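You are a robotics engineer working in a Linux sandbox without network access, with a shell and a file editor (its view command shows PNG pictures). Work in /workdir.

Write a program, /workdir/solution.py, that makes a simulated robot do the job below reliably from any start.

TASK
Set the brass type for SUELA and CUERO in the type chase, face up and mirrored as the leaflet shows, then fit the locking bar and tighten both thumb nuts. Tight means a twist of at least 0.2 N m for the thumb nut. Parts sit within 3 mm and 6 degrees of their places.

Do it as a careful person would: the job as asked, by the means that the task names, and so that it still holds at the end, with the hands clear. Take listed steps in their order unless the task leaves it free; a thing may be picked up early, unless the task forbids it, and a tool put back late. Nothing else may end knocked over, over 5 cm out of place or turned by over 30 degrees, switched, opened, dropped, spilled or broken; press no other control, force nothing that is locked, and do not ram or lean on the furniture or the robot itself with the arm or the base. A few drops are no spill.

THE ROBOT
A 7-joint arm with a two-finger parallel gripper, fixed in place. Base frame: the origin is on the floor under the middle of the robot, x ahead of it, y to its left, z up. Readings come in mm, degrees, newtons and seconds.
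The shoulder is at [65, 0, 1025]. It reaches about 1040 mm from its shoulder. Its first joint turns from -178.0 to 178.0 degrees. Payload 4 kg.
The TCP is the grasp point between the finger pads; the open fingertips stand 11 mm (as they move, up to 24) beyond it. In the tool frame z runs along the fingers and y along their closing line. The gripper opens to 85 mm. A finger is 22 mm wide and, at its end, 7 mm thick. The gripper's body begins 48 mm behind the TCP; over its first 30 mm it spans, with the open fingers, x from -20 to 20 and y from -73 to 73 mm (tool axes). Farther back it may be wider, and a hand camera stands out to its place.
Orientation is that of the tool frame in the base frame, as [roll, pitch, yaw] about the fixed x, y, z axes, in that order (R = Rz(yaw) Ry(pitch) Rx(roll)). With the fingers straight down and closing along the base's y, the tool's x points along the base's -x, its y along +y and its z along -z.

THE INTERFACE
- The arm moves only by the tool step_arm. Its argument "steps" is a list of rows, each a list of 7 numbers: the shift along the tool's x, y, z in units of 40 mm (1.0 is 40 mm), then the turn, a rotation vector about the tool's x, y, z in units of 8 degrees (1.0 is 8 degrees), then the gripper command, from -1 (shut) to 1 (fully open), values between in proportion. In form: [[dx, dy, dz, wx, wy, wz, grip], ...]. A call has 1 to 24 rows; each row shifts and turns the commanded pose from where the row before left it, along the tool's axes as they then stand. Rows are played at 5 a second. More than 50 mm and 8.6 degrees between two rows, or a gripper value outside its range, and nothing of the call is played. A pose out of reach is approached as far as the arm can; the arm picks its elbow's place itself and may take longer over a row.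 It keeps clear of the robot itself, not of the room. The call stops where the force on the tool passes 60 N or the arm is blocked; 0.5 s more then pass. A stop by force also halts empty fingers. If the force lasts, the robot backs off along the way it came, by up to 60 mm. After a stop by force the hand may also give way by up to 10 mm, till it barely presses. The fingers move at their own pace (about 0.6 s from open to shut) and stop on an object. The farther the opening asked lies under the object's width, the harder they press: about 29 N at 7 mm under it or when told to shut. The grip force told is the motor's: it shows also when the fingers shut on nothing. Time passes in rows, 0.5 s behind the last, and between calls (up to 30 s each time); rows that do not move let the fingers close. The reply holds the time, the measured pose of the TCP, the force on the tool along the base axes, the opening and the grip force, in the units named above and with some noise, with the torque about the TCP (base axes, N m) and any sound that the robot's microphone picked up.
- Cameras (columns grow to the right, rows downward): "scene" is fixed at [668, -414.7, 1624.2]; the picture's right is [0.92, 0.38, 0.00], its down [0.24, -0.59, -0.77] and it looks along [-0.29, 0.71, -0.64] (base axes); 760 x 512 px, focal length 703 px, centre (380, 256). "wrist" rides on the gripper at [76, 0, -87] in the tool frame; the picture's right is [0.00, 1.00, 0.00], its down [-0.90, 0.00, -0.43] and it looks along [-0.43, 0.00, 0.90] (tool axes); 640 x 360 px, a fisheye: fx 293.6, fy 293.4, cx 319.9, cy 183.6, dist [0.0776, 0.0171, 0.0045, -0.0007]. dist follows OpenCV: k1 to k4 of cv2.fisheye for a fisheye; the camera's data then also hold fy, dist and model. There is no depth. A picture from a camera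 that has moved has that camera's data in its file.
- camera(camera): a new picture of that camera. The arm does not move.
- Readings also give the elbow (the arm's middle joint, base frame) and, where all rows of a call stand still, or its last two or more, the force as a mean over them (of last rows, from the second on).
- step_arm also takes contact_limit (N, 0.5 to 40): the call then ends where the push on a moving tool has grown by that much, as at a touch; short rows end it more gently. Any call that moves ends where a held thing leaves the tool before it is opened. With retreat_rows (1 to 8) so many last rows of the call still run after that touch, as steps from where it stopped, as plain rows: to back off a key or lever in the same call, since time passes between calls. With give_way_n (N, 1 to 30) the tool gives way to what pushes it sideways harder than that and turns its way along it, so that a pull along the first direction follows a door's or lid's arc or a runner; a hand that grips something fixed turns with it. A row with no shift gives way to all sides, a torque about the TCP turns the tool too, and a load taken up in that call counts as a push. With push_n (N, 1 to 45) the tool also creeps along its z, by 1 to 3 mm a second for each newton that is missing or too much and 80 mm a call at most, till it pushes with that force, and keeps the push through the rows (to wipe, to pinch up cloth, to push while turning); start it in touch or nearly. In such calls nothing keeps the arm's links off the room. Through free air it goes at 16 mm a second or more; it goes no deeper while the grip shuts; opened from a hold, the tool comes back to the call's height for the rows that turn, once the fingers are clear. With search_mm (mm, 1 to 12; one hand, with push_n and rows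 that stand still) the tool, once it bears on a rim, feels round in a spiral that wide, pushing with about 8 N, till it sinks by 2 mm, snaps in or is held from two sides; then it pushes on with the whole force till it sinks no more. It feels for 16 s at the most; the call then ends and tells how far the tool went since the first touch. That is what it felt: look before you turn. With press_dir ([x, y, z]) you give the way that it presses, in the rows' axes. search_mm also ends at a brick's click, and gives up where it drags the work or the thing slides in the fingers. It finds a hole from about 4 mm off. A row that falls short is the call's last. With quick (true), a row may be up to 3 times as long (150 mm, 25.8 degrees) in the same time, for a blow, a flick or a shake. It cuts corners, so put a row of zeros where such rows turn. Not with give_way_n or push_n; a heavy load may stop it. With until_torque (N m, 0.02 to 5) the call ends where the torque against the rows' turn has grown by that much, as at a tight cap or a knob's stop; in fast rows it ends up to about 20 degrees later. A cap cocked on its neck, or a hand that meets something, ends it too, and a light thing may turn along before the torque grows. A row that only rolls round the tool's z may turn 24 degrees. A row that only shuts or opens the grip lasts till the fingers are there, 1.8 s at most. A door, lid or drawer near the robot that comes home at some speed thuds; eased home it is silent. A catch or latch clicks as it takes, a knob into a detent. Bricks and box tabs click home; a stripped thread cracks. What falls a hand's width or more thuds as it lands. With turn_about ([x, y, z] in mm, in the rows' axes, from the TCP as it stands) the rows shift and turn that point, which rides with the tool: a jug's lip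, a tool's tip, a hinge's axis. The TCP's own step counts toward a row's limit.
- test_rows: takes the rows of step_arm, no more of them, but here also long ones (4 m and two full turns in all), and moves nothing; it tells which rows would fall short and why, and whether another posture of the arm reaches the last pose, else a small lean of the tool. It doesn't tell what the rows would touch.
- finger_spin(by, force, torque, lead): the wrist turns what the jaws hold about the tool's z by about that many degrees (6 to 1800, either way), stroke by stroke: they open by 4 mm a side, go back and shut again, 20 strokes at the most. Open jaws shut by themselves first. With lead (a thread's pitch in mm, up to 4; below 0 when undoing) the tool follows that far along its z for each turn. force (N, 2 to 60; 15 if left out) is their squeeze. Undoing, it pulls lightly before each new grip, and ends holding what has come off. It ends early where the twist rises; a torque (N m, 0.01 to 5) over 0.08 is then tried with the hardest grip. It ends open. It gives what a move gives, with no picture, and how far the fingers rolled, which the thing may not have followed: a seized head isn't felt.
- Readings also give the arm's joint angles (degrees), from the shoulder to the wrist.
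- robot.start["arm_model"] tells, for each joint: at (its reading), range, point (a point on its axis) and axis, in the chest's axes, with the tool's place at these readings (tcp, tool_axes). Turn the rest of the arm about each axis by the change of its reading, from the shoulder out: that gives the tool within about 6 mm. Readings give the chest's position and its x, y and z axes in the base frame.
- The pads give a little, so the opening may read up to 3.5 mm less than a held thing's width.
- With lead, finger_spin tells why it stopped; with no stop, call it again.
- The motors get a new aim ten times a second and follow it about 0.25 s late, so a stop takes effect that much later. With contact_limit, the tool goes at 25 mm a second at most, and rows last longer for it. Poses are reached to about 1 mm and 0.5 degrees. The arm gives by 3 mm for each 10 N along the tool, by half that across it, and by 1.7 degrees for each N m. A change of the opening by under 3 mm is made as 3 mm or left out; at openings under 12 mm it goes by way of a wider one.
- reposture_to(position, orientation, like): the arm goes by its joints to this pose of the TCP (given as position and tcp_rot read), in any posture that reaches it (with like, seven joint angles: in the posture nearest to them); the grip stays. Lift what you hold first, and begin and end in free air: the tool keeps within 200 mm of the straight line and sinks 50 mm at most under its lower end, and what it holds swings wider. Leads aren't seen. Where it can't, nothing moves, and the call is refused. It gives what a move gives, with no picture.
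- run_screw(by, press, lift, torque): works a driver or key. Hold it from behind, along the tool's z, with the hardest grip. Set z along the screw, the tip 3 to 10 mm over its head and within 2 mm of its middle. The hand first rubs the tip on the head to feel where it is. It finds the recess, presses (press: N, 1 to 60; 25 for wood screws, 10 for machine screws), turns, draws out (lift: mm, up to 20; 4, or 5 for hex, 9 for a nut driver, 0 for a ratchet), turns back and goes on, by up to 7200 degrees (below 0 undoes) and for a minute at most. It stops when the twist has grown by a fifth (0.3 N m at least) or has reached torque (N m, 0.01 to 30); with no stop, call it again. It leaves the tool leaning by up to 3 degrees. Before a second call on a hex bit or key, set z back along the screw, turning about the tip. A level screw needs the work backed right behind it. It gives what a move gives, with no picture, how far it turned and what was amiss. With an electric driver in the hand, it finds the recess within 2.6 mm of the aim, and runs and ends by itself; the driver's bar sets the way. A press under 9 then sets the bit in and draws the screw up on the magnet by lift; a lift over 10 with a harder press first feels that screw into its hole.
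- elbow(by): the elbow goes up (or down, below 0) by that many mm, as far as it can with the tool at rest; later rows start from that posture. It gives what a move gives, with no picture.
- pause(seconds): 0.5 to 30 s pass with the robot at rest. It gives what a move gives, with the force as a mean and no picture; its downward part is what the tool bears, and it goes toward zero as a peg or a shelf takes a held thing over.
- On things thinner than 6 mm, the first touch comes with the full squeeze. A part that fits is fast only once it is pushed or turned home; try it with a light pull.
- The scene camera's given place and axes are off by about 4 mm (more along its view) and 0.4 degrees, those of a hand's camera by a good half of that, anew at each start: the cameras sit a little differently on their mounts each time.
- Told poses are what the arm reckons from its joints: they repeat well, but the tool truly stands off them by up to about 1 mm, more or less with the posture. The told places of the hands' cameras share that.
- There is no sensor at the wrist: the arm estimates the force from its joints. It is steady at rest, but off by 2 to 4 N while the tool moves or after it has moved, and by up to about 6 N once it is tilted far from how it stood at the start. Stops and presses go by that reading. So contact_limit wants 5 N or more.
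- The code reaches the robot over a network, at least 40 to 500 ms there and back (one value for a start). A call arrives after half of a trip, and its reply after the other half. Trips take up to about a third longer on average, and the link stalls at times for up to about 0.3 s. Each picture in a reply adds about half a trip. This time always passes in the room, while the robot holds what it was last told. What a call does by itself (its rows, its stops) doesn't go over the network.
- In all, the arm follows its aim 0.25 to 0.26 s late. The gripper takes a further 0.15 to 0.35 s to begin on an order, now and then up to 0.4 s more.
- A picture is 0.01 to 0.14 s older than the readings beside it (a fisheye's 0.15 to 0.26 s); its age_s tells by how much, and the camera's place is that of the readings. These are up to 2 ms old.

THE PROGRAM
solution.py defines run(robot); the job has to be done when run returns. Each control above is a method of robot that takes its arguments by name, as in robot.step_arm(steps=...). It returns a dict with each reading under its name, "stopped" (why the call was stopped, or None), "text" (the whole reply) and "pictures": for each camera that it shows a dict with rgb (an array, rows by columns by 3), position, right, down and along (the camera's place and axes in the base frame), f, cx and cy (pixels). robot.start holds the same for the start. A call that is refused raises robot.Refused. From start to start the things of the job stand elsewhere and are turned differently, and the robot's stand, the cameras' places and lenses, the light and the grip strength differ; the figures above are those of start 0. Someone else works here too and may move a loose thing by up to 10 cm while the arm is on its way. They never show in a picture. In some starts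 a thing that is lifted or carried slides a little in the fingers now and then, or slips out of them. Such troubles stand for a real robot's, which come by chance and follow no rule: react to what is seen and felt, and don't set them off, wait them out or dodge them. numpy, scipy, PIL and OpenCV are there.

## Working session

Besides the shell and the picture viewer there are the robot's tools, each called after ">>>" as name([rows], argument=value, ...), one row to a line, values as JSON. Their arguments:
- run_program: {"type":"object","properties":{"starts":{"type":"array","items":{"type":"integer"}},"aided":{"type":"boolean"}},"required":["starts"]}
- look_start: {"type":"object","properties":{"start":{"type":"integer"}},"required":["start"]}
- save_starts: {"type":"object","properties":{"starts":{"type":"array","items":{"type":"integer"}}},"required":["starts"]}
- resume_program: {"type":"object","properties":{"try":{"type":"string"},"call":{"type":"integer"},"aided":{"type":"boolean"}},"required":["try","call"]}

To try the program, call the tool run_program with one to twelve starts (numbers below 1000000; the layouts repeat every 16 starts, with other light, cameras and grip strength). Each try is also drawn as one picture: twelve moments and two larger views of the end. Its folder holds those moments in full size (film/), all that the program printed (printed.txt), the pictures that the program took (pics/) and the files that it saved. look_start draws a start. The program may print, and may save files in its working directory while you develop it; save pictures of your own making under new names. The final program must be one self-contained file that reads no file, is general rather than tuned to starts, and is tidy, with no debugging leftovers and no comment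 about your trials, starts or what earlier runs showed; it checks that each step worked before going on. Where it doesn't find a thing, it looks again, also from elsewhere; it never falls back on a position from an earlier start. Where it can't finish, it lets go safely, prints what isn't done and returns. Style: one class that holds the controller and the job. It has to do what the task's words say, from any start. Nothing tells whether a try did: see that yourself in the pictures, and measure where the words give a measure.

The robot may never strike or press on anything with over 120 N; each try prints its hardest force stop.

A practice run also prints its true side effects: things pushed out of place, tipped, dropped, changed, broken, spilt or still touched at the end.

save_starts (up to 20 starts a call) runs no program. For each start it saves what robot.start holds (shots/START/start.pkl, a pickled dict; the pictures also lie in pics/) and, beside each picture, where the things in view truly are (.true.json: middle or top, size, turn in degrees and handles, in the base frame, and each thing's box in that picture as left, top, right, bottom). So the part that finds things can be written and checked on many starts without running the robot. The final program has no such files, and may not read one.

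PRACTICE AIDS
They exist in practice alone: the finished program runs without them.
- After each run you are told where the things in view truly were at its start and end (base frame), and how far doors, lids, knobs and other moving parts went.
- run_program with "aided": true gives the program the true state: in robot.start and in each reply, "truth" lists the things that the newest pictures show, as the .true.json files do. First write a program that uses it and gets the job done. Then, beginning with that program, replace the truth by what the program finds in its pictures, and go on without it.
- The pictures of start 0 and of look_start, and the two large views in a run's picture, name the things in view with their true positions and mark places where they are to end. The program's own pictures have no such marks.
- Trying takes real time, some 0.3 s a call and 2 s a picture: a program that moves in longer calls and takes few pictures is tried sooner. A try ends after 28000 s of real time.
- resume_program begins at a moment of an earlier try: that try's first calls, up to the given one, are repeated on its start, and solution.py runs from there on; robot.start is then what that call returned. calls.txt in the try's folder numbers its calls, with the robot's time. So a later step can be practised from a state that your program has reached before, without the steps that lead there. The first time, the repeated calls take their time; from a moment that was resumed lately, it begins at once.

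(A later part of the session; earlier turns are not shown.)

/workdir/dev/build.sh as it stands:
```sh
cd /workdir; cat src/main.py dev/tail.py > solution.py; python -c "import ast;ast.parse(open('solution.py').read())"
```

```bash
cd /workdir; sed -n 900,1364p src/main.py
```

```text
    @staticmethod
    def best_rest(kind, R):
        """For a thing with these axes in the hand: how near to upright it can be set down, and at which pitch."""
        rests = [(round(up @ R[:, 2]), np.degrees(np.arctan2(up[0], -up[2])))
                 for axis, size in zip(R.T, SIZE[kind]) for up in (axis, -axis) if abs(up[1]) < .5 and size < 30]
        return max(((upright, pitch) for upright, pitch in rests if min(PITCHES) - 4 < pitch < max(PITCHES) + 4),
                   key=lambda rest: (rest[0], -abs(rest[1])), default=(-9, 0))

    def stances(self, thing):
        """The ways to set the hand square to a thing, with the cost of each."""
        size = SIZE[thing.kind]
        frames = [turn(Z, swing) for swing in range(0, 360, 15 if thing.kind == "nut" else 90)] + [*SIDES[[1, 3]]]
        for frame, pitch in itertools.product(frames, PITCHES):
            across, width = thing.R @ frame[:, 1], 26 if thing.kind == "nut" and not frame[2, 1].round() else abs(frame[:, 1]) @ size
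            if abs(across[2]) > .6 or width > 30:
                continue
            down = unit(across[2] * across - Z)
            square = np.column_stack([np.cross(across, down), across, down]) @ turn(Y, pitch)
            held_R = square.T @ thing.R @ (frame if thing.kind == "nut" and width == 26 else np.eye(3))
            final = thing.stands and pitch == 0 and abs(held_R[1, 1]) > .9
            if final and thing.kind != "nut":
                final = self.reachable(self.chase.p, self.chase.R @ held_R.T)
            cost = 30 * (not final) + 60 * (1 - self.best_rest(thing.kind, held_R)[0]) + .3 * abs(pitch) + 70 * abs(across[2])
            yield Record(square=square, held_R=held_R, width=width, final=final, cost=cost)

    def plan_grasp(self, thing):
        """The best grasp that the arm reaches and that keeps clear of other things.

        A final grasp is one in which the thing can go straight to the chase."""
        size, best = SIZE[thing.kind], Record(cost=np.inf)
        height, stride = abs(thing.R[2]) @ size, 22 if thing.kind == "bar" else 4.5
        variants = sorted((.2 * roll ** 2 + 3 * abs(steps) + 2.5 * lift, roll, steps, lift) for roll, steps, lift
                          in itertools.product((0, -4, 4, -8, 8), range(-2, 3), (0, 3, 6, 9, 12, 15)))
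        for stance in sorted(self.stances(thing), key=lambda stance: stance.cost):
            for cost, roll, steps, lift in variants:
                if stance.cost + cost >= best.cost:
                    break
                R, final = stance.square @ turn(X, roll), stance.final and not steps and not lift
                corner = 11 * abs(R[2, 0]) + (stance.width / 2 + 13) * abs(R[2, 1])
                middle, over_foot = thing.p, lift + (2 if thing.kind == "bar" else 4)
                if thing.kind == "bar":
                    middle, height = thing.p + steps * stride * thing.R[:, 0], abs(thing.R[2, 1:]) @ size[1:]
                elif final and thing.kind in WIDTH:
                    # The fingers stay over the pocket's rim, and behind the side that will meet the last letter set.
                    middle, over_foot = thing.p - thing.R[:, 0] * (12.5 - size[0] / 2), max(12 - corner, over_foot)
                else:
                    middle = thing.p + steps * stride * unit(at_height(R[:, 0], 0))
                if over_foot > height - 5:
                    continue
                p = middle + (over_foot + corner - height / 2) * Z - TIP * R[:, 2]
                cost += stance.cost + 30 * (stance.final and not final) + self.hand_cost(p, R, stance.width, thing)
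                cost += 25 * sum(np.linalg.norm(p - old.p) < 12 and np.trace(R.T @ old.R) > 2.8 for old in self.missed)
                if cost < best.cost:
                    best = Record(p=p, R=R, held_R=stance.held_R, width=stance.width, final=final, cost=cost)
        return best

    def recognise(self, view, thing):
        """What a close view shows at a standing thing's place, or None."""
        if thing.kind in WIDTH:
            return self.read_type(view, thing.p + SIZE[thing.kind][2] / 2 * Z, 12, [thing])
        fit = self.fit_outline([view], thing, (12, 8, 4, 2, 2))
        return fit if fit.score > .5 else None

    def unlist(self, thing):
        self.loose = [other for other in self.loose if other is not thing]

    def grasp_for(self, thing):
        grasp = self.plan_grasp(thing)
        if grasp.cost == np.inf:
            raise RuntimeError(f"{thing.kind} is out of reach")
        return grasp

    def pick(self, thing):
        """Look closely at a thing that stands on the bench, and take it."""
        for _ in range(3):
            grasp = self.grasp_for(thing)
            self.gap = grasp.width + 18
            self.travel(grasp.p - 55 * grasp.R[:, 2], grasp.R)
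            seen = self.recognise(self.look(), thing)
            if not seen or seen.kind != thing.kind:
                self.unlist(thing)
                self.mirages.append(thing)
                raise RuntimeError(f"{thing.kind} is not where it was seen")
            if seen.kind in "SO" and seen.R[:, 0] @ thing.R[:, 0] < 0:
                seen.R = seen.R @ turn(Z, 180)
            seen.R = thing.R if seen.kind == "nut" else seen.R
            steady = np.linalg.norm(seen.p - thing.p) < 8 and seen.R[:, 0] @ thing.R[:, 0] > .98
            thing.p, thing.R = seen.p, seen.R
            if steady:
                return self.take(thing)
        raise RuntimeError(f"{thing.kind} does not keep its place")

    def take(self, thing):
        """Shut the fingers on a thing whose pose has just been seen."""
        grasp = self.grasp_for(thing)
        self.unlist(thing)
        self.missed.append(grasp)
        self.gap, self.handled = grasp.width + 9, True
        self.travel(grasp.p + 28 * Z, grasp.R)
        if self.feel(grasp.p, step=3, limit=9) and np.linalg.norm(self.p - grasp.p) > (2.5 if thing.stands else 5):
            raise RuntimeError(f"the fingers met something on their way round {thing.kind}")
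        self.grip(0)
        width = self.reply["opening"]
        if width < 5 or abs(width - grasp.width) > (2.5 if thing.stands else 7 if thing.kind == "nut" else 5):
            self.grip(max(width, grasp.width) + 9)
            raise RuntimeError(f"the fingers missed {thing.kind}")
        self.missed.pop()
        self.held = Record(kind=thing.kind, p=(thing.p - self.p) @ self.R * [1, 0, 1], R=grasp.held_R,
                           width=width, final=grasp.final)

    def hand_for(self, p, R):
        """The hand's pose that puts the held thing at a pose."""
        hand = R @ self.held.R.T
        return p - hand @ self.held.p, hand

    def let_go(self):
        width, self.held = self.held.width, None
        self.grip(width + 6)
        self.rise()

    def park(self):
        """Put the held thing down, as near to upright as can be, on a bare spot where it is easy to take again."""
        self.rise()
        room = 2.5 * ndimage.distance_transform_edt(self.bare_bench(self.look("scene")))
        held, size, here = self.held, SIZE[self.held.kind], self.aim + self.aim_R @ self.held.p
        upright, pitch = self.best_rest(held.kind, held.R)
        # A bar that would stand on its edge is leant over so far that it settles on its broad side.
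        leans = [turn(X, lean) for lean in ((38, -38) if held.kind == "bar" and not upright else (0,))]
        lying = hand_axes(bearing(self.aim_R[:, 0]), pitch) @ held.R
        options = []
        for p in (at_height(self.map_middle, self.level + abs(lying[2]) @ size / 2) + lattice(300, 20)).reshape(-1, 3):
            for extra in range(-100, 101, 25) if 340 < np.hypot(*(p - SHOULDER)[:2]) < 660 else ():
                R = turn(Z, bearing(p - SHOULDER) - bearing(here - SHOULDER) + extra) @ lying
                space = self.on_map(room, p + np.outer(np.linspace(-.5, .5, 7) * size[0], R[:, 0])).min()
                swing = self.wrist(*self.hand_for(p, R))[1] - self.wrist(self.aim, self.aim_R)[1]
                if space > 20 and abs(swing) < 140:
                    cost = np.linalg.norm(p - here) + abs(extra) / 2 + 3 * max(0, self.overhang(p) + 100)
                    options.append((cost / 8 + 2 * max(0, 50 - space), Record(kind=held.kind, p=p, R=R, stands=upright == 1)))
        least, parked = np.inf, None
        for (cost, option), lean in itertools.product(sorted(options, key=lambda option: option[0])[:600], leans):
            pose = self.hand_for(option.p, option.R @ lean)
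            cost += self.hand_cost(*pose, held.width)
            if cost < least - 15 and (cost := cost + self.plan_grasp(option).cost) < least:
                least, parked, (goal, hand) = cost, option, pose
        if not parked:
            raise RuntimeError(f"there is no room to put {held.kind} down")
        self.glide(at_height(goal, self.level + CARRY), hand)
        self.glide(goal + 30 * Z, step=12)
        self.feel(goal - 10 * Z, step=2)
        self.let_go()
        return parked

    def list_as_standing(self, thing):
        thing.stands, thing.sure, thing.clearness = True, True, np.inf
        self.loose.append(thing)

    def stand_up(self, thing):
        """Bring a part that lies anyhow to stand on the bench; tell whether one was there."""
        self.unlist(thing)
        for turns in range(7):
            seen = self.examine(thing)
            if not seen:
                return turns > 0
            if seen.stands:
                self.list_as_standing(seen)
                return True
            self.take(seen)
            thing = self.park()
        raise RuntimeError(f"{thing.kind} could not be stood up")

    def take_stock(self):
        """Find all loose parts anew, stand up those that have fallen, and see that the set letters are in place."""
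        before, self.loose, close = [thing for thing in self.loose if thing.sure], [], False
        for _ in range(8):
            views = self.survey(close)
            self.loose += [thing for thing in before if thing.kind in self.missing() and not self.among(thing, self.loose)]
            for thing in self.loose:
                thing.sure = thing.sure or not self.handled or self.among(thing, before)
                self.bench |= thing.sure & (abs((self.map_cells() - thing.p) @ thing.R) < SIZE[thing.kind] / 2 + 20).all(-1)
            doubtful = [thing for thing in self.loose if not thing.sure]
            for thing in doubtful:
                if not self.stand_up(thing):
                    self.mirages.append(thing)
            if self.missing() and (self.handled or close) and any(map(self.stand_up, self.suspects(views))):
                continue
            if not self.review_rows():
                continue
            if not self.missing():
                return
            if close:
                break
            close = True
        raise RuntimeError("not found: " + ", ".join(self.missing().elements()))

    def fetch(self, kind):
        """Take a part in a grasp fit for the chase, by way of a nearer spot if need be."""
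        things = [thing for thing in self.loose if thing.kind == kind]
        if not things:
            raise RuntimeError(f"no {kind} is known to be left")
        thing = min(things, key=lambda thing: self.plan_grasp(thing).cost)
        for _ in range(4):
            self.pick(thing)
            if self.held.final:
                return
            thing = self.park()
            self.list_as_standing(thing)
        raise RuntimeError(f"{kind} could not be taken upright")

    # ------------------------------------------------------------------ the job

    def held_for(self, x, y, bottom, swing=0):
        """The hand's pose with the held part at a place in the chase, its underside that far over the plate."""
        middle = self.in_chase(x, y, bottom + SIZE[self.held.kind][2] / 2)
        return self.hand_for(middle, self.chase.R @ turn(Z, swing))

    def underside(self):
        """How far the held part's underside is over the plate."""
        return (self.p + self.R @ self.held.p)[2] - SIZE[self.held.kind][2] / 2 - self.in_chase(0, 0, 0)[2]

    def held_pose(self):
        return Record(kind=self.held.kind, p=self.p + self.R @ self.held.p, R=self.R @ self.held.R)

    def hover(self, x, y, swing=0):
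        """Bring the held part over a place in the chase, and see where the chase is now."""
        for _ in range(3):
            self.travel(*self.held_for(x, y, 34, swing))
            view = self.look()
            if self.check_chase(view):
                return view
            self.locate_chase()
        raise RuntimeError("the chase is not where it was seen")

    def lower(self, x, y, rim, bottom, swing=0):
        """Lower the held part to just over a rim, aim anew and go on down; tell whether it touched."""
        p, R = self.held_for(x, y, rim + 1.5, swing)
        if self.feel(p, R):
            return True
        return self.feel(self.held_for(x, y, bottom, swing)[0] + at_height(p - self.p, 0), step=1.2)

    def letters_in(self, row):
        return [part for part in self.fitted if part.row is row]

    def seated(self, view, part):
        """Whether a view shows a letter face up on its pocket's floor; notes its place along the row."""
        block = Record(kind=part.kind, p=self.chase.p + self.chase.R @ part.p, R=self.chase.R)
        for fit in self.fit_blocks(view, [block], face_only=True):
            x, y, _ = (fit.p - self.chase.p) @ self.chase.R
            leeway = 1.8 if len(self.letters_in(part.row)) == len(part.row.word) - 1 else 4
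            if (fit.score > .7 and abs(y - part.row.y) < 2 and abs(x - part.packed) < leeway
                    and abs(turn_between(block.R, fit.R)[2]) < 6):
                part.p[0] = x
                return True
        return False

    def look_at_letter(self, part):
        """Whether a set letter is seated, as seen from either end of its row."""
        for R in self.along_rows(self.chase.p):
            self.rise()
            self.grip(50)
            self.travel(at_height(self.in_chase(part.packed, part.row.y, 0), self.level + CARRY) - 20 * R[:, 0], R)
            view = self.look()
            if self.check_chase(view) and self.seated(view, part):
                return True
        return False

    def review_rows(self):
        """Tell whether the open end of each row is in order; a letter that is not counts as loose again."""
        ends = [] if any(part.kind == "bar" for part in self.fitted) else [self.letters_in(row)[-1:] for row in ROWS]
        unseated = [part for part in itertools.chain(*ends) if not self.look_at_letter(part)]
        self.fitted = [part for part in self.fitted if all(part is not other for other in unseated)]
        return not unseated

    def set_letter(self, row):
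        """Set the next letter of a row: into the pocket, along it up to its neighbour, and down."""
        before = self.letters_in(row)
        char = row.word[len(before)]
        half, tops = WIDTH[char] / 2, SIZE[char][2] - POCKET_DEPTH
        end = before[-1].p[0] - WIDTH[before[-1].kind] / 2 if before else row.half
        packed = row.half - sum(WIDTH[part.kind] for part in before) - half
        entry = end - half - min(4, (end + row.half) / 2 - half)
        self.fetch(char)
        view = self.hover(entry - 5, row.y)
        fits = self.fit_blocks(view, [self.held_pose()], np.array([[*self.R[:, 0], 0, 0, 0]]))
        shift = (fits[0].p - self.held_pose().p) @ self.R[:, 0] if fits else np.inf
        if abs(shift) > 4 or fits[0].score < .45:
            raise RuntimeError(f"{char} has shifted in the fingers")
        self.held.p[0] += shift
        sight = self.held.p - self.eye
        self.glide(*self.held_for(entry, row.y, tops + 10), step=6)
        for along, across in ((0, 0), (0, .6), (0, -.6), (.9, 0), (.9, .6), (.9, -.6), (-.9, 0), (0, 1.2), (0, -1.2)):
            if not self.lower(entry + along, row.y + across, 0, -POCKET_DEPTH - 7):
                raise RuntimeError(f"{char} touches nothing in its pocket")
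            # The picture cannot tell a slide along its line of sight; the height of the touch can.
            surface = tops if self.underside() > tops - 2 else 0 if self.underside() > -1.5 else -POCKET_DEPTH
            slide = self.underside() - surface
            if 1 < abs(slide) < 6.5:
                self.held.p = self.held.p + slide * sight / sight[2]
            if surface < 0:
                break
            entry -= surface == tops
            self.glide(self.aim + 4 * Z, step=4)
        else:
            raise RuntimeError(f"{char} does not go into its pocket")
        place = entry + along
        if len(before) < len(row.word) - 1:
            place = packed
            self.glide(self.aim + 1.5 * Z)
            self.feel(self.held_for(packed + .3, row.y + across, 1.2 - POCKET_DEPTH)[0], limit=12)
            self.feel(self.aim - 4 * Z, step=1, limit=5)
        part = Record(kind=char, row=row, packed=packed,
                      p=np.array([place, row.y, (SIZE["chase"][2] + SIZE[char][2]) / 2 - POCKET_DEPTH]))
        self.fitted.append(part)
        self.let_go()
        view = self.look()
        if not (self.check_chase(view) and self.seated(view, part) or self.look_at_letter(part)):
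            self.fitted.pop()
            raise RuntimeError(f"{char} is not seated")

    def press_on(self, x, height):
        """How far over a height the shut fingers touch, on the line between the rows."""
        p = self.in_chase(x, 0, height + TIP)
        self.rise()
        self.grip(0)
        self.travel(p + 17 * Z, self.along_rows(p)[0])
        self.feel(p - 4 * Z)
        excess = self.p[2] - p[2]
        self.rise()
        return excess

    def fit_bar(self):
        """Thread the bar on both studs and let it down between the rows."""
        self.fetch("bar")
        swing = 0 if self.held.R[0, 0] * self.along_rows(self.chase.p)[0][:, 0] @ self.chase.R[:, 0] > 0 else 180
        view = self.hover(0, 0, swing)
        freedom = np.array([[*self.R[:, 0], 0, 0, 0], [0, 0, 0, *self.R[:, 1]], [*self.R[:, 2], 0, 0, 0]])
        fit = self.fit_outline([view], self.held_pose(), (10, 6, 4, 2, 2), freedom)
        if fit.score > .5:
            self.held.p, self.held.R = (fit.p - self.p) @ self.R, self.R.T @ fit.R
        lowest = SIZE["S"][2] - POCKET_DEPTH + 1 - (self.held.p[2] + SIZE["bar"][2] / 2 - TIP)
        self.glide(*self.held_for(0, 0, STUD_HEIGHT + 8, swing), step=6)
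        for along, across in ((0, 0), (0, 1), (0, -1), (1, 0), (-1, 0), (2, 0), (-2, 0)):
            if not self.lower(along, across, STUD_HEIGHT, lowest, swing) or self.underside() < STUD_HEIGHT - 4:
                break
            self.glide(self.aim + 4 * Z, step=4)
        else:
            raise RuntimeError("the bar does not go onto its studs")
        self.let_go()
        if not any(max([abs(self.press_on(x, SIZE["bar"][2])) for x in (-58, 58)]) < 2 for _ in range(2)):
            raise RuntimeError("the bar does not lie on the plate")
        self.fitted.append(Record(kind="bar", row=None, p=(SIZE["chase"] + SIZE["bar"]) * Z / 2))

    def place_nut(self, x):
        """Put a thumb nut on a stud."""
        self.fetch("nut")
        hand = self.along_rows(self.in_chase(x, 0, 0))[0]
        self.held.R = hand.T @ self.chase.R
        self.hover(x - 35 * hand[:, 0] @ self.chase.R[:, 0], 0)
        self.glide(*self.held_for(x, 0, STUD_HEIGHT + 12), step=12)
        self.lower(x, 0, STUD_HEIGHT, STUD_HEIGHT - 10)
        if self.underside() > STUD_HEIGHT - 3:
            self.play([(self.aim, self.aim_R)] * 3, push_n=8, search_mm=4)
        if self.underside() > STUD_HEIGHT - 2:
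            raise RuntimeError("the nut does not go onto its stud")
        self.let_go()
        height = (SIZE["chase"][2] + SIZE["nut"][2]) / 2 + SIZE["bar"][2]
        self.fitted.append(Record(kind="nut", row=None, p=np.array([x, 0, height]), tight=False))

    def pinch_nut(self):
        """Shut the fingers; tell whether a nut is between them."""
        self.grip(0)
        found = abs(self.reply["opening"] - SIZE["nut"][0]) < 2.5
        if not found:
            self.grip(38)
        return found

    def stroke(self, p, R, degrees, step):
        """Take the nut anew at a pose and turn it on; tell whether it resisted with the full twist."""
        self.grip(38)
        self.roll(min(0, wrap(bearing(self.aim_R[:, 0]) - bearing(R[:, 0]) + 90) - 90))
        self.glide(p, R)
        if not self.pinch_nut():
            raise RuntimeError("the fingers lost the nut")
        return self.roll(degrees, step, until_torque=TWIST)

    def tighten(self, nut):
        """Run a nut down, prove its twist with short slow turns, and feel that it sits on the bar."""
        x = nut.p[0]
        R = self.along_rows(self.in_chase(x, 0, 0))[0]
        self.rise()
        self.grip(38)
        self.travel(at_height(self.in_chase(x, 0, 0), self.level + CARRY) - 35 * R[:, 0], R)
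        if not self.check_chase(self.look()):
            raise RuntimeError("the chase is not where it was seen")
        p = self.in_chase(x, 0, SIZE["bar"][2] + COLLAR + .5 + TIP)
        self.travel(p + 22 * Z, hand_axes(bearing(p - SHOULDER)))
        self.roll(-85)
        R = hand_axes(bearing(p - SHOULDER) + 85)
        if self.feel(p, R, step=3, limit=12) and self.p[2] > p[2] + 4 or not self.pinch_nut():
            self.fitted = [part for part in self.fitted if part is not nut]
            raise RuntimeError("the nut is not on its stud")
        tight = any(self.stroke(p, R, 170, 22) and sum(self.stroke(p, R, 11, 2) for _ in range(3)) >= 2
                    for _ in range(24))
        self.grip(38)
        if not tight:
            raise RuntimeError("the nut does not get tight")
        if abs(self.press_on(x, SIZE["bar"][2] + SIZE["nut"][2])) > 1.5:
            raise RuntimeError("the nut does not sit on the bar")
        nut.tight = True

    def steps_left(self):
        """What is still to do, in its order: a name, a method and its arguments for each step."""
        steps = [(f"{char} of {row.word}", self.set_letter, row)
                 for row in ROWS for char in row.word[len(self.letters_in(row)):]]
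        if all(part.kind != "bar" for part in self.fitted):
            steps.append(("the locking bar", self.fit_bar))
        for name, x in (("the first thumb nut", STUD_X), ("the second thumb nut", -STUD_X)):
            nut = next((part for part in self.fitted if part.kind == "nut" and part.p[0] == x), None)
            if not nut:
                steps.append((name, self.place_nut, x))
            elif not nut.tight:
                steps.append((f"tightening {name}", self.tighten, nut))
        return steps

    def free_hand(self):
        """Put down whatever is held and get clear of the bench."""
        for _ in range(3):
            try:
                if self.held:
                    self.list_as_standing(self.park()) if self.held.final else self.park()
                return self.rise()
            except (RuntimeError, self.robot.Refused) as trouble:
                print(f"While freeing the hand: {trouble}")

    def work(self):
        """Go through the steps; after any trouble, free the hand and take stock before going on."""
        measured, in_order, fewest, failures = False, False, np.inf, 0
        while self.steps_left() and failures < 7:
            try:
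                if not measured:
                    self.find_chase()
                    self.calibrate()
                    measured = True
                elif not in_order:
                    self.locate_chase()
                if not in_order:
                    self.take_stock()
                    in_order = True
                _, step, *arguments = self.steps_left()[0]
                step(*arguments)
            except (RuntimeError, self.robot.Refused) as trouble:
                print(f"Trouble: {trouble}")
                in_order, failures = False, failures + 1
                self.free_hand()
            if len(self.steps_left()) < fewest:
                fewest, failures = len(self.steps_left()), 0
        try:
            self.glide(self.within_reach(at_height(self.aim, max(self.aim[2], self.level + 200))))
        except (RuntimeError, self.robot.Refused) as trouble:
            print(f"While drawing back: {trouble}")
        left = [step[0] for step in self.steps_left()]
        print("Not done: " + ", ".join(left) if left else "The job is done.")


def run(robot):
    TypeSetter(robot).work()
```

```bash
cd /workdir; cat dev/tail.py; cat dev/lg.sh; cat dev/replay.py; cat dev/state.py; cat dev/exp_drop.py; ls runs | tail -30; df -h /workdir
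```

```text
# ---- development only
import pickle as _pk, time as _time
np.set_printoptions(suppress=True, precision=2, linewidth=220)
_log = open('log.txt', 'w')
import builtins as _b
_print = _b.print
def say(*a): _print(*a, file=_log, flush=True)
class _Rec:
    def __init__(s, robot):
        s._r = robot; s.start = robot.start; s.Refused = robot.Refused; s.f = open('calls.pkl', 'wb'); s.n = 0; s.truth = robot.start.get('truth'); s.keep('start', {}, robot.start)
    def keep(s, name, kw, rep):
        r = dict(rep)
        if r.get('pictures'): r['pictures'] = {k: {**v, 'rgb': cv2.imencode('.png', v['rgb'])[1]} for k, v in r['pictures'].items()}
        _pk.dump((name, kw, r), s.f); s.f.flush()
        if r.get('truth'): s.truth = r['truth']
    def __getattr__(s, name):
        def call(**kw):
            rep = getattr(s._r, name)(**kw); s.n += 1; s.keep(name, kw, rep)
            if (rep.get('stopped') and 'as much as was asked' not in rep['stopped'] and 'torque grew' not in rep['stopped']) or 'out of reach' in rep['text'] or name == 'finger_spin' or 'search_mm' in kw or 'sound' in rep['text'] or 'heard' in rep['text']:
                say(f'   !{s.n} {name}', rep.get('position'), rep.get('opening'), ' | '.join(l for l in rep['text'].split('chest axes')[-1].split('\n')[1:] if l)[:260])
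            return rep
        return call
def _kind(t): n = t['name']; return n[7].upper() if 'letter' in n else 'bar' if 'bar' in n else 'nut' if 'nut' in n else None
def _fmt(T, x):
    if isinstance(x, Record) and hasattr(x, 'kind') and hasattr(x, 'R'):
        o = f"{x.kind}{x.p} y{bearing(x.R[:, 0]):.1f}" + (f" s{x.score:.2f}" if hasattr(x, 'score') else '')
        tt = [t for t in getattr(T.robot, 'truth', None) or [] if _kind(t) == x.kind]
        if tt:
            t = min(tt, key=lambda t: np.linalg.norm(x.p - t['centre'])); o += f" (err {np.round(x.p - t['centre'], 1)} {wrap(bearing(x.R[:, 0]) - t.get('yaw', 0)):.0f})"
        return o
    if isinstance(x, Record): return ''
    if isinstance(x, (tuple, list)): return ' '.join(_fmt(T, y) for y in x)
    if isinstance(x, (float, np.floating)): return f'{x:.2f}'
    return str(x)
def _trace(name, after):
    if not hasattr(TypeSetter, name): return
    f = getattr(TypeSetter, name)
    def g(T, *a, **k):
        r = f(T, *a, **k); say(f"{getattr(T.robot, 'n', 0)} t{T.reply['t']:.0f} {name}", after(T, a, r)); return r
    g.__name__ = name; setattr(TypeSetter, name, g)
_trace('calibrate', lambda T, a, r: f"{_fmt(T, T.chase)} level {T.level:.1f} mount {T.mount}")
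_trace('survey', lambda T, a, r: ' '.join(f'{t.kind}{t.clearness:.2f}' for t in T.loose) + f" missing {list(T.missing().elements())}")
_trace('suspects', lambda T, a, r: _fmt(T, r))
_trace('examine', lambda T, a, r: _fmt(T, r) + (f" stands {r.stands} z {r.R[:, 2]}" if r else ''))
_trace('recognise', lambda T, a, r: _fmt(T, r))
_trace('take', lambda T, a, r: f"held {T.held.p} final {T.held.final} lean {T.R[:, 2]} open {T.reply['opening']} F {T.reply['finger_force']} J {np.round(T.reply['joint angles'])}")
_trace('park', lambda T, a, r: _fmt(T, r) + f" z {r.R[:, 2]} lean {T.R[:, 2]} J {np.round(T.reply['joint angles'])}")
_trace('check_chase', lambda T, a, r: f"{r} {_fmt(T, T.chase)}")
def _inhand(T):
    tt = [t for t in T.robot.truth or [] if T.held and _kind(t) == T.held.kind]
    if not tt: return ''
    t = min(tt, key=lambda t: np.linalg.norm(T.p - t['centre'])); return f" TRUE slide {np.round((t['centre'] - T.p) @ T.R - T.held.p, 1)} tilt {t.get('tilt')}"
_trace('hover', lambda T, a, r: _inhand(T))
_trace('lower', lambda T, a, r: f"{_fmt(T, a)} -> {r} at {(T.p + T.R @ T.held.p - T.chase.p) @ T.chase.R} held {T.held.p} under {T.underside():.1f} F {T.reply['force']}")
def _nut(T):
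    tt = [t for t in T.robot.truth or [] if _kind(t) == 'nut']
    if not tt: return ''
    t = min(tt, key=lambda t: np.linalg.norm(T.p - t['centre'])); return f"nut {t['centre']} {t['yaw']}"
_trace('stroke', lambda T, a, r: f"{a[2]} {r} {_nut(T)} F {T.reply['force']} J {np.round(T.reply['joint angles'])}")
_trace('press_on', lambda T, a, r: _fmt(T, r))
_fb = TypeSetter.fit_blocks
def _fit_blocks(T, *a, **k): T._last = _fb(T, *a, **k); return T._last
TypeSetter.fit_blocks = _fit_blocks
_trace('seated', lambda T, a, r: f"{a[1].kind} {r} packed {a[1].packed:.1f} " + ' '.join(f"{(f.p - T.chase.p) @ T.chase.R} yaw {turn_between(T.chase.R, f.R)[2]:.1f} s{f.score:.2f}" for f in T._last))
_trace('review_rows', lambda T, a, r: r)
_trace('set_letter', lambda T, a, r: f"===== {T.fitted[-1].kind} {T.fitted[-1].p}")
def print(*a): _print(*a); say('>>>', *a)
def run(robot):
    TypeSetter(_Rec(robot)).work()
#!/bin/sh
grep -v -E "hover|check_chase|lower|set_letter|seated . True|recognise|take held.*final True|review_rows True" /workdir/runs/$1/log.txt | cut -c1-${2:-250}
import pickle, cv2, numpy as np, importlib.util, sys, glob
np.set_printoptions(suppress=True, precision=2, linewidth=220)
def load(run):
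    run=glob.glob(f'/workdir/runs/{run}*')[0] if not run.startswith('/') else run
    out=[]
    with open(run+'/calls.pkl','rb') as f:
        while True:
            try: n,k,r=pickle.load(f)
            except EOFError: break
            if r.get('pictures'): r['pictures']={c:{**v,'rgb':cv2.imdecode(v['rgb'],1)} for c,v in r['pictures'].items()}
            out.append((n,k,r))
    return out
def module(path='/workdir/src/main.py'):
    spec=importlib.util.spec_from_file_location('m',path); m=importlib.util.module_from_spec(spec); spec.loader.exec_module(m); return m
class Stop(BaseException): pass
class Fake:
    class Refused(Exception): pass
    def __init__(s,calls,until=10**9): s.calls=calls; s.start=calls[0][2]; s.i=0; s.until=until
    n=property(lambda s:s.i)
    truth=property(lambda s:next((c[2]['truth'] for c in s.calls[s.i::-1] if c[2].get('truth')),None))
    def __getattr__(s,name):
        def call(**kw):
            if s.i>=s.until or s.i+1>=len(s.calls): raise Stop()
            n,k,r=s.calls[s.i+1]
            if n!=name:
                if name=='reposture_to': raise s.Refused('replayed refusal')
                raise Stop(f'diverged at {s.i+1}: {n} vs {name}')
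            s.i+=1
            return r
        return call
def replay(run,until,path=None):
    import os
    d=glob.glob(f'/workdir/runs/{run}*')[0]; calls=load(d); m=module(path or d+'/solution.py')
    T=m.TypeSetter(Fake(calls,until))
    try: T.work()
    except Stop as e: print('stop',T.robot.i,e)
    return m,T,calls
def view_at(T,calls,i):
    r=calls[i][2]; h=T.held; T.held=None; T.read(next(c[2] for c in calls[i::-1] if 'position' in c[2]),True); T.held=h; c=list(r['pictures'])[0]; return T.make_view(r['pictures'][c],c)
def tile(ims,cols):
    h=max(i.shape[0] for i in ims); w=max(i.shape[1] for i in ims); rows=-(-len(ims)//cols); o=np.zeros((rows*h,cols*w,3),np.uint8)
    for k,i in enumerate(ims): o[k//cols*h:k//cols*h+i.shape[0],k%cols*w:k%cols*w+i.shape[1]]=i
    return o
def save(im,path='/tmp/v.png'): cv2.imwrite(path,np.uint8(np.clip(np.nan_to_num(im),0,255))[...,::-1])
def light(run):
    out=[]
    with open(glob.glob(f'/workdir/runs/{run}*')[0]+'/calls.pkl','rb') as f:
        while True:
            try: out.append(pickle.load(f))
            except EOFError: return out
def pic(calls,i):
    v=list(calls[i][2]['pictures'].values())[0]['rgb']; return v if v.ndim==3 else cv2.imdecode(v,1)
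def show(calls,a,b):
    for i in range(a,b):
        n,k,r=calls[i]; print(i,r.get('t'),n,{a:(b if a!='steps' else len(b)) for a,b in k.items() if a not in('position','orientation','like')},r.get('position'),r.get('tcp_rot'),'F',r.get('force'),'M',r.get('wrist_torque'),r.get('opening'),r.get('finger_force'),(r.get('stopped') or '')[:70])
import sys; sys.path.insert(0,'/workdir/dev')
from replay import *
import os
def state(run, m, upto=None):
    """A controller calibrated as in that run, with the first survey's map; calls with lazily decoded pictures."""
    calls=light(run)
    class Lazy(dict):
        def __getitem__(s,k):
            v=dict.__getitem__(s,k); return cv2.imdecode(v,1) if k=='rgb' else v
    for n,k,r in calls:
        if r.get('pictures'): r['pictures']={c:Lazy(v) for c,v in r['pictures'].items()}
    cache=f'/tmp/st_{run}.pkl'
    if not os.path.exists(cache):
        m0=module(glob.glob(f'/workdir/runs/{run}*')[0]+'/solution.py'); T=m0.TypeSetter(Fake(calls)); T.find_chase(); T.calibrate(); i=T.robot.i
        idx=[j for j in range(i+1,len(calls)) if calls[j][0]=='camera'][:4]
        for j in idx: T.map_bench(view_at(T,calls,j))
        pickle.dump({k:getattr(T,k) for k in 'mount level chase white bench off_bench map_middle back depth'.split()},open(cache,'wb'))
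    T=m.TypeSetter(Fake(calls)); T.__dict__.update(pickle.load(open(cache,'rb'))); return T,calls
def cams(calls,a,b): return [j for j in range(a,min(b+1,len(calls))) if calls[j][0]=='camera']
def kind(t): n=t['name']; return n[7].upper() if 'letter' in n else 'bar' if 'locking bar' in n else 'nut' if 'thumb nut' in n else None
def crop(T,v,p,half=32,zoom=3):
    c=T.project(v,np.array(p,float)); M=np.array([[zoom,0,zoom*(half-c[0])],[0,zoom,zoom*(half-c[1])]],float)
    return np.uint8(np.clip(cv2.warpAffine(v.rgb,M,(2*half*zoom,)*2,flags=cv2.INTER_CUBIC),0,255)).copy()

def run(robot):
    T = TypeSetter(_Rec(robot)); rng = np.random.default_rng(int(abs(T.p[0] * 10 + T.reply['joint angles'][0] * 77)))
    T.find_chase(); T.calibrate()
    known = {}
    def things():
        T.look('scene'); return T.robot.truth
    for row, chars in zip(ROWS, ('SU', 'C')):
        for c in chars:
            try: T.attempt(T.set_letter, row, c)
            except RuntimeError as e: say('x', e)
    meta = dict(mount=T.mount, level=T.level, chase=T.chase, fitted=T.fitted, drops=[], white=T.white)
    done = []
    order = list('ELAUERO') + ['nut', 'M', 'nut', 'T', 'bar', 'nut', 'bar', 'nut', 'bar']
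    for kind in order:
        try:
            T.gap = 85; T.travel(T.within_reach(T.in_chase(0, 0, 200)), T.along_rows(T.chase.p)[0]); T.look(); tr = T.robot.truth
            tr = tr + [t for t in things() if not any(np.linalg.norm(np.subtract(t['centre'], u['centre'])) < 3 for u in tr)]
            T.loose = [Record(kind=_kind(t), p=np.array(t['centre'], float) - [0, 0, .4], R=turn(Z, t['yaw']), score=1, t=t) for t in tr if _kind(t)]
            c = [t for t in T.loose if t.kind == kind and t.t['tilt'] in (0, 180) and abs(t.p[2] - T.level - SIZE[kind][2] / 2) < 2]
            if not c: continue
            T.pick(c[rng.integers(len(c))]); T.rise()
            if not T.held.final: T.park(); T.pick(T.loose[-1]); T.rise()
            over = rng.random() < .6
            goal = T.in_chase(rng.uniform(-45, 45), rng.choice([-19, 19]), 0) if over else T.in_chase(rng.uniform(-200, 200), rng.uniform(-90, 90), 0)
            goal = T.within_reach(at_height(goal, T.level + CARRY))
            d = unit(goal - T.aim); T.glide(goal - 20 * d, hand_axes(bearing(T.aim_R[:, 0]))); w = T.held.width; T.held = None; T.gap = w + 12
            v = rng.choice([2, 8, 15])
            T.play([(T.aim + d * v * k, T.aim_R @ turn(Z, k * 3)) for k in range(1, 5)]); drop = T.p
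            T.gap = 85; T.glide(T.aim + 110 * Z); T.look(); first = T.robot.n
            new = [t for t in T.robot.truth if _kind(t) == kind and not any(np.linalg.norm(np.subtract(t['centre'], u['centre'])) < 3 for u in tr)]
            if not new: say('lost', kind); continue
            t = new[0]; spot = np.array(t['centre']) + np.r_[rng.normal(0, 4, 2), 0]; idx = []
            for flip in sorted((-90, 90), key=lambda f: abs(f + 180 * 0 - T.wrist(T.aim, T.aim_R)[1])):
                R = hand_axes(bearing(spot - SHOULDER) + flip)
                for side in (-85, 85):
                    T.travel(T.within_reach(at_height(spot + R[:, 1] * side, T.level + CARRY)), R); T.look(); idx.append(T.robot.n)
            say('DROP', kind, 'over' if over else 'bench', v, t, np.round((t['centre'] - T.chase.p) @ T.chase.R))
            T.check_chase(T.look()); meta['drops'].append(dict(kind=kind, truth=t, spot=spot, views=idx, first=first, chase=T.chase))
            _pk.dump(meta, open('meta.pkl', 'wb'))
        except (RuntimeError, robot.Refused) as e:
            say('x', kind, e); T.held = None; T.grip(40); T.rise()
013_start10
013_start11
013_start12
013_start13
013_start2
013_start4
013_start5
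013_start6
014_start12
014_start13
014_start2
015_start10
015_start4
015_start5
015_start8
016_start0
017_start0
018_start0
018_start2
019_start2
020_start0
020_start2
020_start5
021_start12
021_start13
021_start5
021_start8
022_start12
023_start12
024_start12
Filesystem      Size  Used Avail Use% Mounted on
/dev/vda        252G  3.6G   78G   5% /
```

```bash
cd /workdir; sh dev/build.sh
```

```text
(no output)
```

>>> run_program(starts=[12,1,3], aided=true)

```text
start 12: the program ran to its end; ended at 5454 s after 3510 calls; force stops 0; side effects: none; picture: runs/025_start12/film.png
truly, at the start (base frame, mm): letter s type middle [442.0, 310.0, 752.0], turned -123.0 degrees; letter u type middle [293.0, 567.0, 752.0], turned -52.0 degrees; letter e type middle [363.0, 264.0, 752.0], turned -75.0 degrees; letter l type middle [324.0, 650.0, 752.0], turned -22.0 degrees; letter a type middle [244.0, 530.0, 752.0], turned -173.0 degrees; letter c type middle [163.0, 477.0, 752.0], turned -63.0 degrees; letter u type middle [502.0, 392.0, 752.0], turned -179.0 degrees; letter e type middle [178.0, 600.0, 752.0], turned 41.0 degrees; letter r type middle [709.0, 325.0, 752.0], turned -48.0 degrees; letter o type middle [130.0, 553.0, 752.0], turned -110.0 degrees; locking bar middle [536.0, 448.0, 744.0], turned -46.0 degrees; thumb nut middle [286.0, 705.0, 747.0], turned -102.0 degrees; thumb nut middle [647.0, 356.0, 747.0], turned -111.0 degrees; type chase middle [362.0, 447.0, 760.0], turned -45.0 degrees; letter m type middle [276.0, 615.0, 752.0], turned -51.0 degrees; letter t type middle [488.0, 233.0, 752.0], turned -35.0 degrees
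truly, at the end (base frame, mm): letter s type middle [430.0, 467.0, 764.0], turned -45.0 degrees; letter u type middle [418.0, 479.0, 764.0], turned -45.0 degrees; letter e type middle [407.0, 490.0, 764.0], turned -45.0 degrees; letter l type middle [397.0, 499.0, 764.0], turned -45.0 degrees; letter a type middle [385.0, 512.0, 764.0], turned -45.0 degrees; letter c type middle [403.0, 440.0, 764.0], turned -45.0 degrees; letter u type middle [391.0, 452.0, 764.0], turned -45.0 degrees; letter e type middle [380.0, 463.0, 764.0], turned -45.0 degrees; letter r type middle [370.0, 474.0, 764.0], turned -45.0 degrees; letter o type middle [357.0, 486.0, 764.0], turned -45.0 degrees; locking bar middle [393.0, 477.0, 763.0], turned -45.0 degrees; thumb nut middle [337.0, 534.0, 775.0], turned -144.0 degrees; thumb nut middle [450.0, 420.0, 775.0], turned -112.0 degrees; type chase middle [363.0, 447.0, 760.0], turned -45.0 degrees; letter m type middle [276.0, 615.0, 752.0], turned -51.0 degrees; leaflet middle [539.0, 665.0, 873.0], turned -45.0 degrees
Trouble: U slipped out of the fingers
Trouble: not found: U
Trouble: the fingers missed L
Trouble: not found: U
Trouble: not found: U
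Trouble: not found: U
Trouble: the nut does not get tight
Trouble: the nut does not get tight
Trouble: the nut does not get tight
Trouble: the nut does not get tight
The job is done.

start 1: the program ran to its end; ended at 1328 s after 795 calls; force stops 0; side effects: none; picture: runs/025_start1/film.png
truly, at the start (base frame, mm): letter s type middle [558.0, 442.0, 752.0], turned 138.0 degrees; letter u type middle [129.0, 484.0, 752.0], turned -126.0 degrees; letter e type middle [468.0, 617.0, 752.0], turned 3.0 degrees; letter l type middle [229.0, 621.0, 752.0], turned -142.0 degrees; letter a type middle [563.0, 362.0, 752.0], turned -111.0 degrees; letter c type middle [331.0, 634.0, 752.0], turned -70.0 degrees; letter u type middle [503.0, 374.0, 752.0], turned 50.0 degrees; letter e type middle [298.0, 333.0, 752.0], turned -82.0 degrees; letter r type middle [548.0, 278.0, 752.0], turned -93.0 degrees; letter o type middle [234.0, 539.0, 752.0], turned -29.0 degrees; locking bar middle [450.0, 525.0, 744.0], turned -46.0 degrees; thumb nut middle [185.0, 464.0, 747.0], turned 166.0 degrees; thumb nut middle [389.0, 270.0, 747.0], turned -17.0 degrees; type chase middle [362.0, 447.0, 760.0], turned -45.0 degrees; letter t type middle [488.0, 233.0, 752.0], turned -35.0 degrees; letter m type middle [276.0, 615.0, 752.0], turned -51.0 degrees
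truly, at the end (base frame, mm): letter s type middle [428.0, 468.0, 764.0], turned 135.0 degrees; letter u type middle [417.0, 480.0, 764.0], turned -45.0 degrees; letter e type middle [379.0, 464.0, 764.0], turned -45.0 degrees; letter l type middle [396.0, 500.0, 764.0], turned -45.0 degrees; letter a type middle [384.0, 512.0, 764.0], turned -45.0 degrees; letter c type middle [402.0, 441.0, 764.0], turned -45.0 degrees; letter u type middle [390.0, 452.0, 764.0], turned -45.0 degrees; letter e type middle [406.0, 490.0, 764.0], turned -45.0 degrees; letter r type middle [368.0, 474.0, 764.0], turned -45.0 degrees; letter o type middle [356.0, 487.0, 764.0], turned 135.0 degrees; locking bar middle [392.0, 478.0, 763.0], turned -45.0 degrees; thumb nut middle [448.0, 421.0, 775.0], turned 131.0 degrees; thumb nut middle [335.0, 535.0, 775.0], turned -31.0 degrees; type chase middle [361.0, 448.0, 760.0], turned -45.0 degrees; letter m type middle [276.0, 615.0, 752.0], turned -51.0 degrees; leaflet middle [585.0, 690.0, 873.0], turned -47.0 degrees
Trouble: L slipped out of the fingers
Trouble: the bar does not go onto its studs
Trouble: bar slipped out of the fingers
The job is done.

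start 3: the program ran to its end; ended at 1162 s after 777 calls; force stops 0; side effects: none; picture: runs/025_start3/film.png
truly, at the start (base frame, mm): letter s type middle [511.0, 130.0, 752.0], turned 129.0 degrees; letter u type middle [287.0, 255.0, 752.0], turned -89.0 degrees; letter e type middle [559.0, 246.0, 752.0], turned -44.0 degrees; letter l type middle [423.0, 470.0, 752.0], turned -146.0 degrees; letter a type middle [667.0, 329.0, 752.0], turned 24.0 degrees; letter c type middle [388.0, 490.0, 752.0], turned -155.0 degrees; letter u type middle [796.0, 230.0, 752.0], turned 105.0 degrees; letter e type middle [221.0, 370.0, 752.0], turned 119.0 degrees; letter r type middle [391.0, 157.0, 752.0], turned 85.0 degrees; letter o type middle [277.0, 390.0, 752.0], turned 116.0 degrees; locking bar middle [548.0, 427.0, 744.0], turned -26.0 degrees; thumb nut middle [302.0, 438.0, 747.0], turned 7.0 degrees; thumb nut middle [594.0, 148.0, 747.0], turned -16.0 degrees; letter m type middle [346.0, 474.0, 752.0], turned -51.0 degrees; type chase middle [433.0, 306.0, 760.0], turned -45.0 degrees; leaflet middle [634.0, 569.0, 873.0], turned -44.0 degrees
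truly, at the end (base frame, mm): letter s type middle [500.0, 326.0, 764.0], turned 135.0 degrees; letter u type middle [488.0, 337.0, 764.0], turned -45.0 degrees; letter e type middle [477.0, 349.0, 764.0], turned -45.0 degrees; letter l type middle [468.0, 359.0, 764.0], turned -45.0 degrees; letter a type middle [455.0, 370.0, 764.0], turned -45.0 degrees; letter c type middle [473.0, 299.0, 764.0], turned -45.0 degrees; letter u type middle [461.0, 310.0, 764.0], turned -45.0 degrees; letter e type middle [450.0, 322.0, 764.0], turned -45.0 degrees; letter r type middle [440.0, 332.0, 764.0], turned -45.0 degrees; letter o type middle [428.0, 345.0, 764.0], turned -45.0 degrees; locking bar middle [463.0, 336.0, 763.0], turned -45.0 degrees; thumb nut middle [519.0, 279.0, 775.0], turned -36.0 degrees; thumb nut middle [406.0, 393.0, 775.0], turned -14.0 degrees; type chase middle [433.0, 306.0, 760.0], turned -45.0 degrees; letter m type middle [346.0, 474.0, 752.0], turned -51.0 degrees; leaflet middle [634.0, 569.0, 873.0], turned -44.0 degrees
The job is done.
```

```bash
cd /workdir; sh dev/lg.sh 025_start12 200 | grep -v "stroke" | head -150
```

```text
35 t47 calibrate chase[392.1  477.21 749.3 ] y-44.8 s0.92 level 739.8 mount [ 1.53  2.61 -5.16 -0.26 -0.02 -0.36]
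50 t76 survey nut1.95 U1.95 M1.93 A1.93 E1.92 U1.92 S1.89 L1.89 O1.89 T1.88 R1.88 nut1.87 C1.84 bar1.82 E1.82 missing []
   !208 step_arm [392.3, 455.5, 832.3] 0.0 stopped in row 6: the held thing left the tool; the commanded pose is now the measured one
>>> Trouble: U slipped out of the fingers
228 t367 survey nut1.95 M1.93 E1.92 O1.88 T1.88 R1.88 nut1.88 bar1.82 missing ['U']
228 t367 suspects C[417.3  451.82 776.47] y43.7 s21.63 (err [15.3 11.8 12.5] 90) C[114.7  629.25 744.65] y-44.7 s20.05 (err [-287.3  189.2  -19.3] 1) C[147.75 658.96 748.39] y-43.6 s19.75 (err [-254.2
243 t397 examine None
258 t424 examine None
273 t450 examine None
288 t473 examine None
337 t567 survey nut1.95 T1.95 nut1.95 M1.93 O1.93 E1.92 R1.88 bar1.88 bar1.45 missing ['U']
352 t597 examine None
352 t597 suspects C[417.31 452.24 777.03] y-136.9 s21.94 (err [15.3 12.2 13. ] -91) C[605.18 111.65 754.14] y153.1 s12.17 (err [ 203.2 -328.3   -9.9] -161) C[601.17 194.67 747.44] y-68.2 s10.48 (err [
369 t634 examine None
384 t660 examine None
399 t685 examine None
414 t712 examine None
>>> Trouble: not found: U
440 t752 survey nut1.95 M1.93 E1.92 R1.88 O1.88 T1.88 nut1.85 bar1.84 missing ['U']
440 t752 suspects C[416.89 452.44 775.32] y42.0 s20.34 (err [14.9 12.4 11.3] 88) C[144.1  656.59 747.25] y-44.8 s19.58 (err [-257.9  216.6  -16.7] 1) C[201.25 713.07 748.11] y132.5 s19.33 (err [-200.8
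455 t781 examine None
470 t807 examine None
485 t833 examine None
500 t859 examine None
549 t964 survey nut1.95 T1.95 M1.93 O1.92 E1.92 nut1.92 R1.88 bar1.88 missing ['U']
549 t964 suspects C[417.16 452.7  777.32] y-140.5 s22.04 (err [15.2 12.7 13.3] -95) C[605.94 111.55 752.71] y-44.8 s12.27 (err [ 203.9 -328.5  -11.3] 1) C[600.87 194.45 747.39] y110.8 s10.39 (err [ 19
564 t1002 examine None
581 t1032 examine None
596 t1055 examine None
611 t1080 examine L[738.51 223.14 747.47] y-118.4 s38.41 (err [ 341.5 -276.9  -16.5] -73) stands False z [ 0.02  0.07 -1.  ]
>>> Trouble: the fingers missed L
639 t1142 survey nut1.95 M1.93 E1.92 O1.88 R1.88 T1.87 nut1.87 bar1.78 missing ['U']
639 t1142 suspects C[416.98 451.99 776.54] y40.5 s21.48 (err [15.  12.  12.5] 86) C[234.94 746.22 748.95] y-46.3 s19.76 (err [-167.1  306.2  -15. ] -0) C[144.02 654.71 748.81] y135.8 s19.34 (err [-258
654 t1174 examine None
669 t1200 examine None
684 t1225 examine None
699 t1250 examine None
709 t1264 seated C False packed 33.9 [ 33.11 -19.43  14.  ] yaw -0.5 s0.69
754 t1350 survey nut1.96 T1.95 M1.93 E1.92 nut1.92 O1.92 R1.88 bar1.86 missing ['U']
754 t1350 suspects C[416.85 452.64 777.8 ] y-138.9 s21.93 (err [14.9 12.6 13.8] -93) C[605.63 111.65 753.72] y139.1 s12.87 (err [ 203.6 -328.4  -10.3] -175) C[628.6  216.72 739.14] y-56.7 s8.18 (err [
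771 t1389 examine None
786 t1413 examine None
801 t1436 examine None
818 t1463 examine None
>>> Trouble: not found: U
844 t1512 survey nut1.95 M1.93 E1.92 R1.88 O1.88 nut1.88 T1.87 bar1.78 missing ['U']
844 t1512 suspects C[416.91 452.13 775.59] y42.9 s21.34 (err [14.9 12.1 11.6] 89) C[225.9  736.51 749.51] y136.0 s19.81 (err [-176.1  296.5  -14.5] -178) C[136.36 650.01 745.06] y135.7 s19.04 (err [-2
859 t1543 examine None
874 t1566 examine None
889 t1592 examine None
904 t1616 examine None
953 t1716 survey nut1.95 T1.95 nut1.95 M1.93 E1.92 O1.92 R1.88 bar1.86 missing ['U']
953 t1716 suspects C[417.58 452.64 776.56] y-136.5 s22.26 (err [15.6 12.6 12.6] -90) C[605.78 111.71 753.08] y135.5 s12.69 (err [ 203.8 -328.3  -10.9] -178) C[600.96 194.5  747.31] y-123.4 s10.27 (err
970 t1758 examine None
985 t1782 examine None
1000 t1806 examine None
1015 t1830 examine None
>>> Trouble: not found: U
1041 t1879 survey nut1.95 M1.93 E1.92 O1.88 T1.88 R1.88 nut1.87 bar1.78 missing ['U']
1041 t1879 suspects C[416.85 452.05 776.01] y45.5 s20.99 (err [14.8 12.1 12. ] 92) C[105.23 620.99 743.3 ] y-44.9 s19.78 (err [-296.8  181.   -20.7] 1) C[221.26 732.78 748.86] y-46.6 s19.47 (err [-180
1056 t1910 examine None
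1071 t1936 examine None
1086 t1961 examine None
1101 t1988 examine None
1150 t2087 survey nut1.95 T1.95 nut1.95 M1.94 E1.92 U1.91 R1.88 bar1.88 missing ['O']
1167 t2116 examine None
1167 t2116 suspects C[417.41 452.67 776.92] y-137.2 s22.18 (err [15.4 12.7 12.9] -91) C[605.41 110.11 752.45] y-2.2 s12.14 (err [ 203.4 -329.9  -11.6] 44) C[600.9  194.84 747.6 ] y-125.0 s9.98 (err [ 
1182 t2149 examine None
1197 t2174 examine None
1212 t2198 examine None
1227 t2221 examine None
>>> Trouble: not found: U
1253 t2262 survey nut1.95 M1.93 E1.93 O1.88 T1.88 R1.88 nut1.87 bar1.79 missing ['U']
1253 t2262 suspects C[416.67 452.06 776.01] y44.9 s20.95 (err [14.7 12.1 12. ] 91) C[114.44 628.98 744.21] y-44.7 s20.17 (err [-287.6  189.   -19.8] 1) C[259.92 772.64 747.9 ] y-46.7 s20.06 (err [-142
1268 t2290 examine C[416.95 452.66 777.66] y38.1 s32.35 (err [15.  12.7 13.7] 84) stands False z [-0.65  0.76  0.03]
1274 t2305 take held [ 9.22 -0.   15.76] final False lean [-0.02  0.02 -1.  ] open 23.2 F 25.7 J [53. 49.  4. 79. -6. 51. -7.]
1282 t2319 park C[509.28 340.27 747.8 ] y103.8 (err [107.3 -99.7 -16.2] 149) z [-0.01  1.   -0.  ] lean [ 0.65  0.01 -0.76] J [ 87.  48.  48. 115.  -6.   3. -52.]
1299 t2348 examine C[503.54 340.88 748.97] y-97.3 s93.55 (err [101.5 -99.1 -15. ] -52) stands False z [-0.29  0.96 -0.02]
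1305 t2361 take held [ 1.48  0.   25.3 ] final False lean [ 0.16 -0.55 -0.82] open 20.0 F 25.4 J [63. 68. 25. 56.  6. 78. 56.]
1313 t2376 park C[569.28 320.27 751.3 ] y101.6 (err [ 167.3 -119.7  -12.7] 147) z [-0. -0.  1.] lean [-0.17  0.81 -0.56] J [ -8.  62. -23.  79. -43.  58. 126.]
1328 t2401 examine U[568.93 322.02 751.18] y101.4 (err [-0.1  0.  -0.8] 0) stands True z [0. 0. 1.]
1343 t2436 survey Uinf nut1.95 M1.93 E1.93 T1.89 O1.88 R1.88 nut1.88 bar1.79 missing []
1415 t2560 take held [ 0.48 -0.   21.79] final False lean [ 0.35  0.32 -0.88] open 15.7 F 25.4 J [18. 57. -9. 77. -8. 20. 28.]
1423 t2574 park R[589.28 300.27 751.3 ] y-44.7 (err [-1.7  0.3 -0.7] 0) z [-0.  0.  1.] lean [ 0.33  0.33 -0.88] J [ 15.  40. -13. 102.  -7.  12.  28.]
1496 t2690 press_on 0.00
1501 t2698 press_on -0.30
>>> Trouble: the nut does not get tight
1853 t3202 survey M1.92 T1.88 nut1.85 missing []
>>> Trouble: the nut does not get tight
2351 t3854 survey M1.93 T1.88 nut1.85 missing []
>>> Trouble: the nut does not get tight
2834 t4490 survey M1.93 nut1.93 T1.89 missing []
>>> Trouble: the nut does not get tight
3287 t5112 survey M1.93 nut1.90 T1.89 missing []
3325 t5166 press_on 0.00
3509 t5453 press_on -0.10
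>>> The job is done.
```

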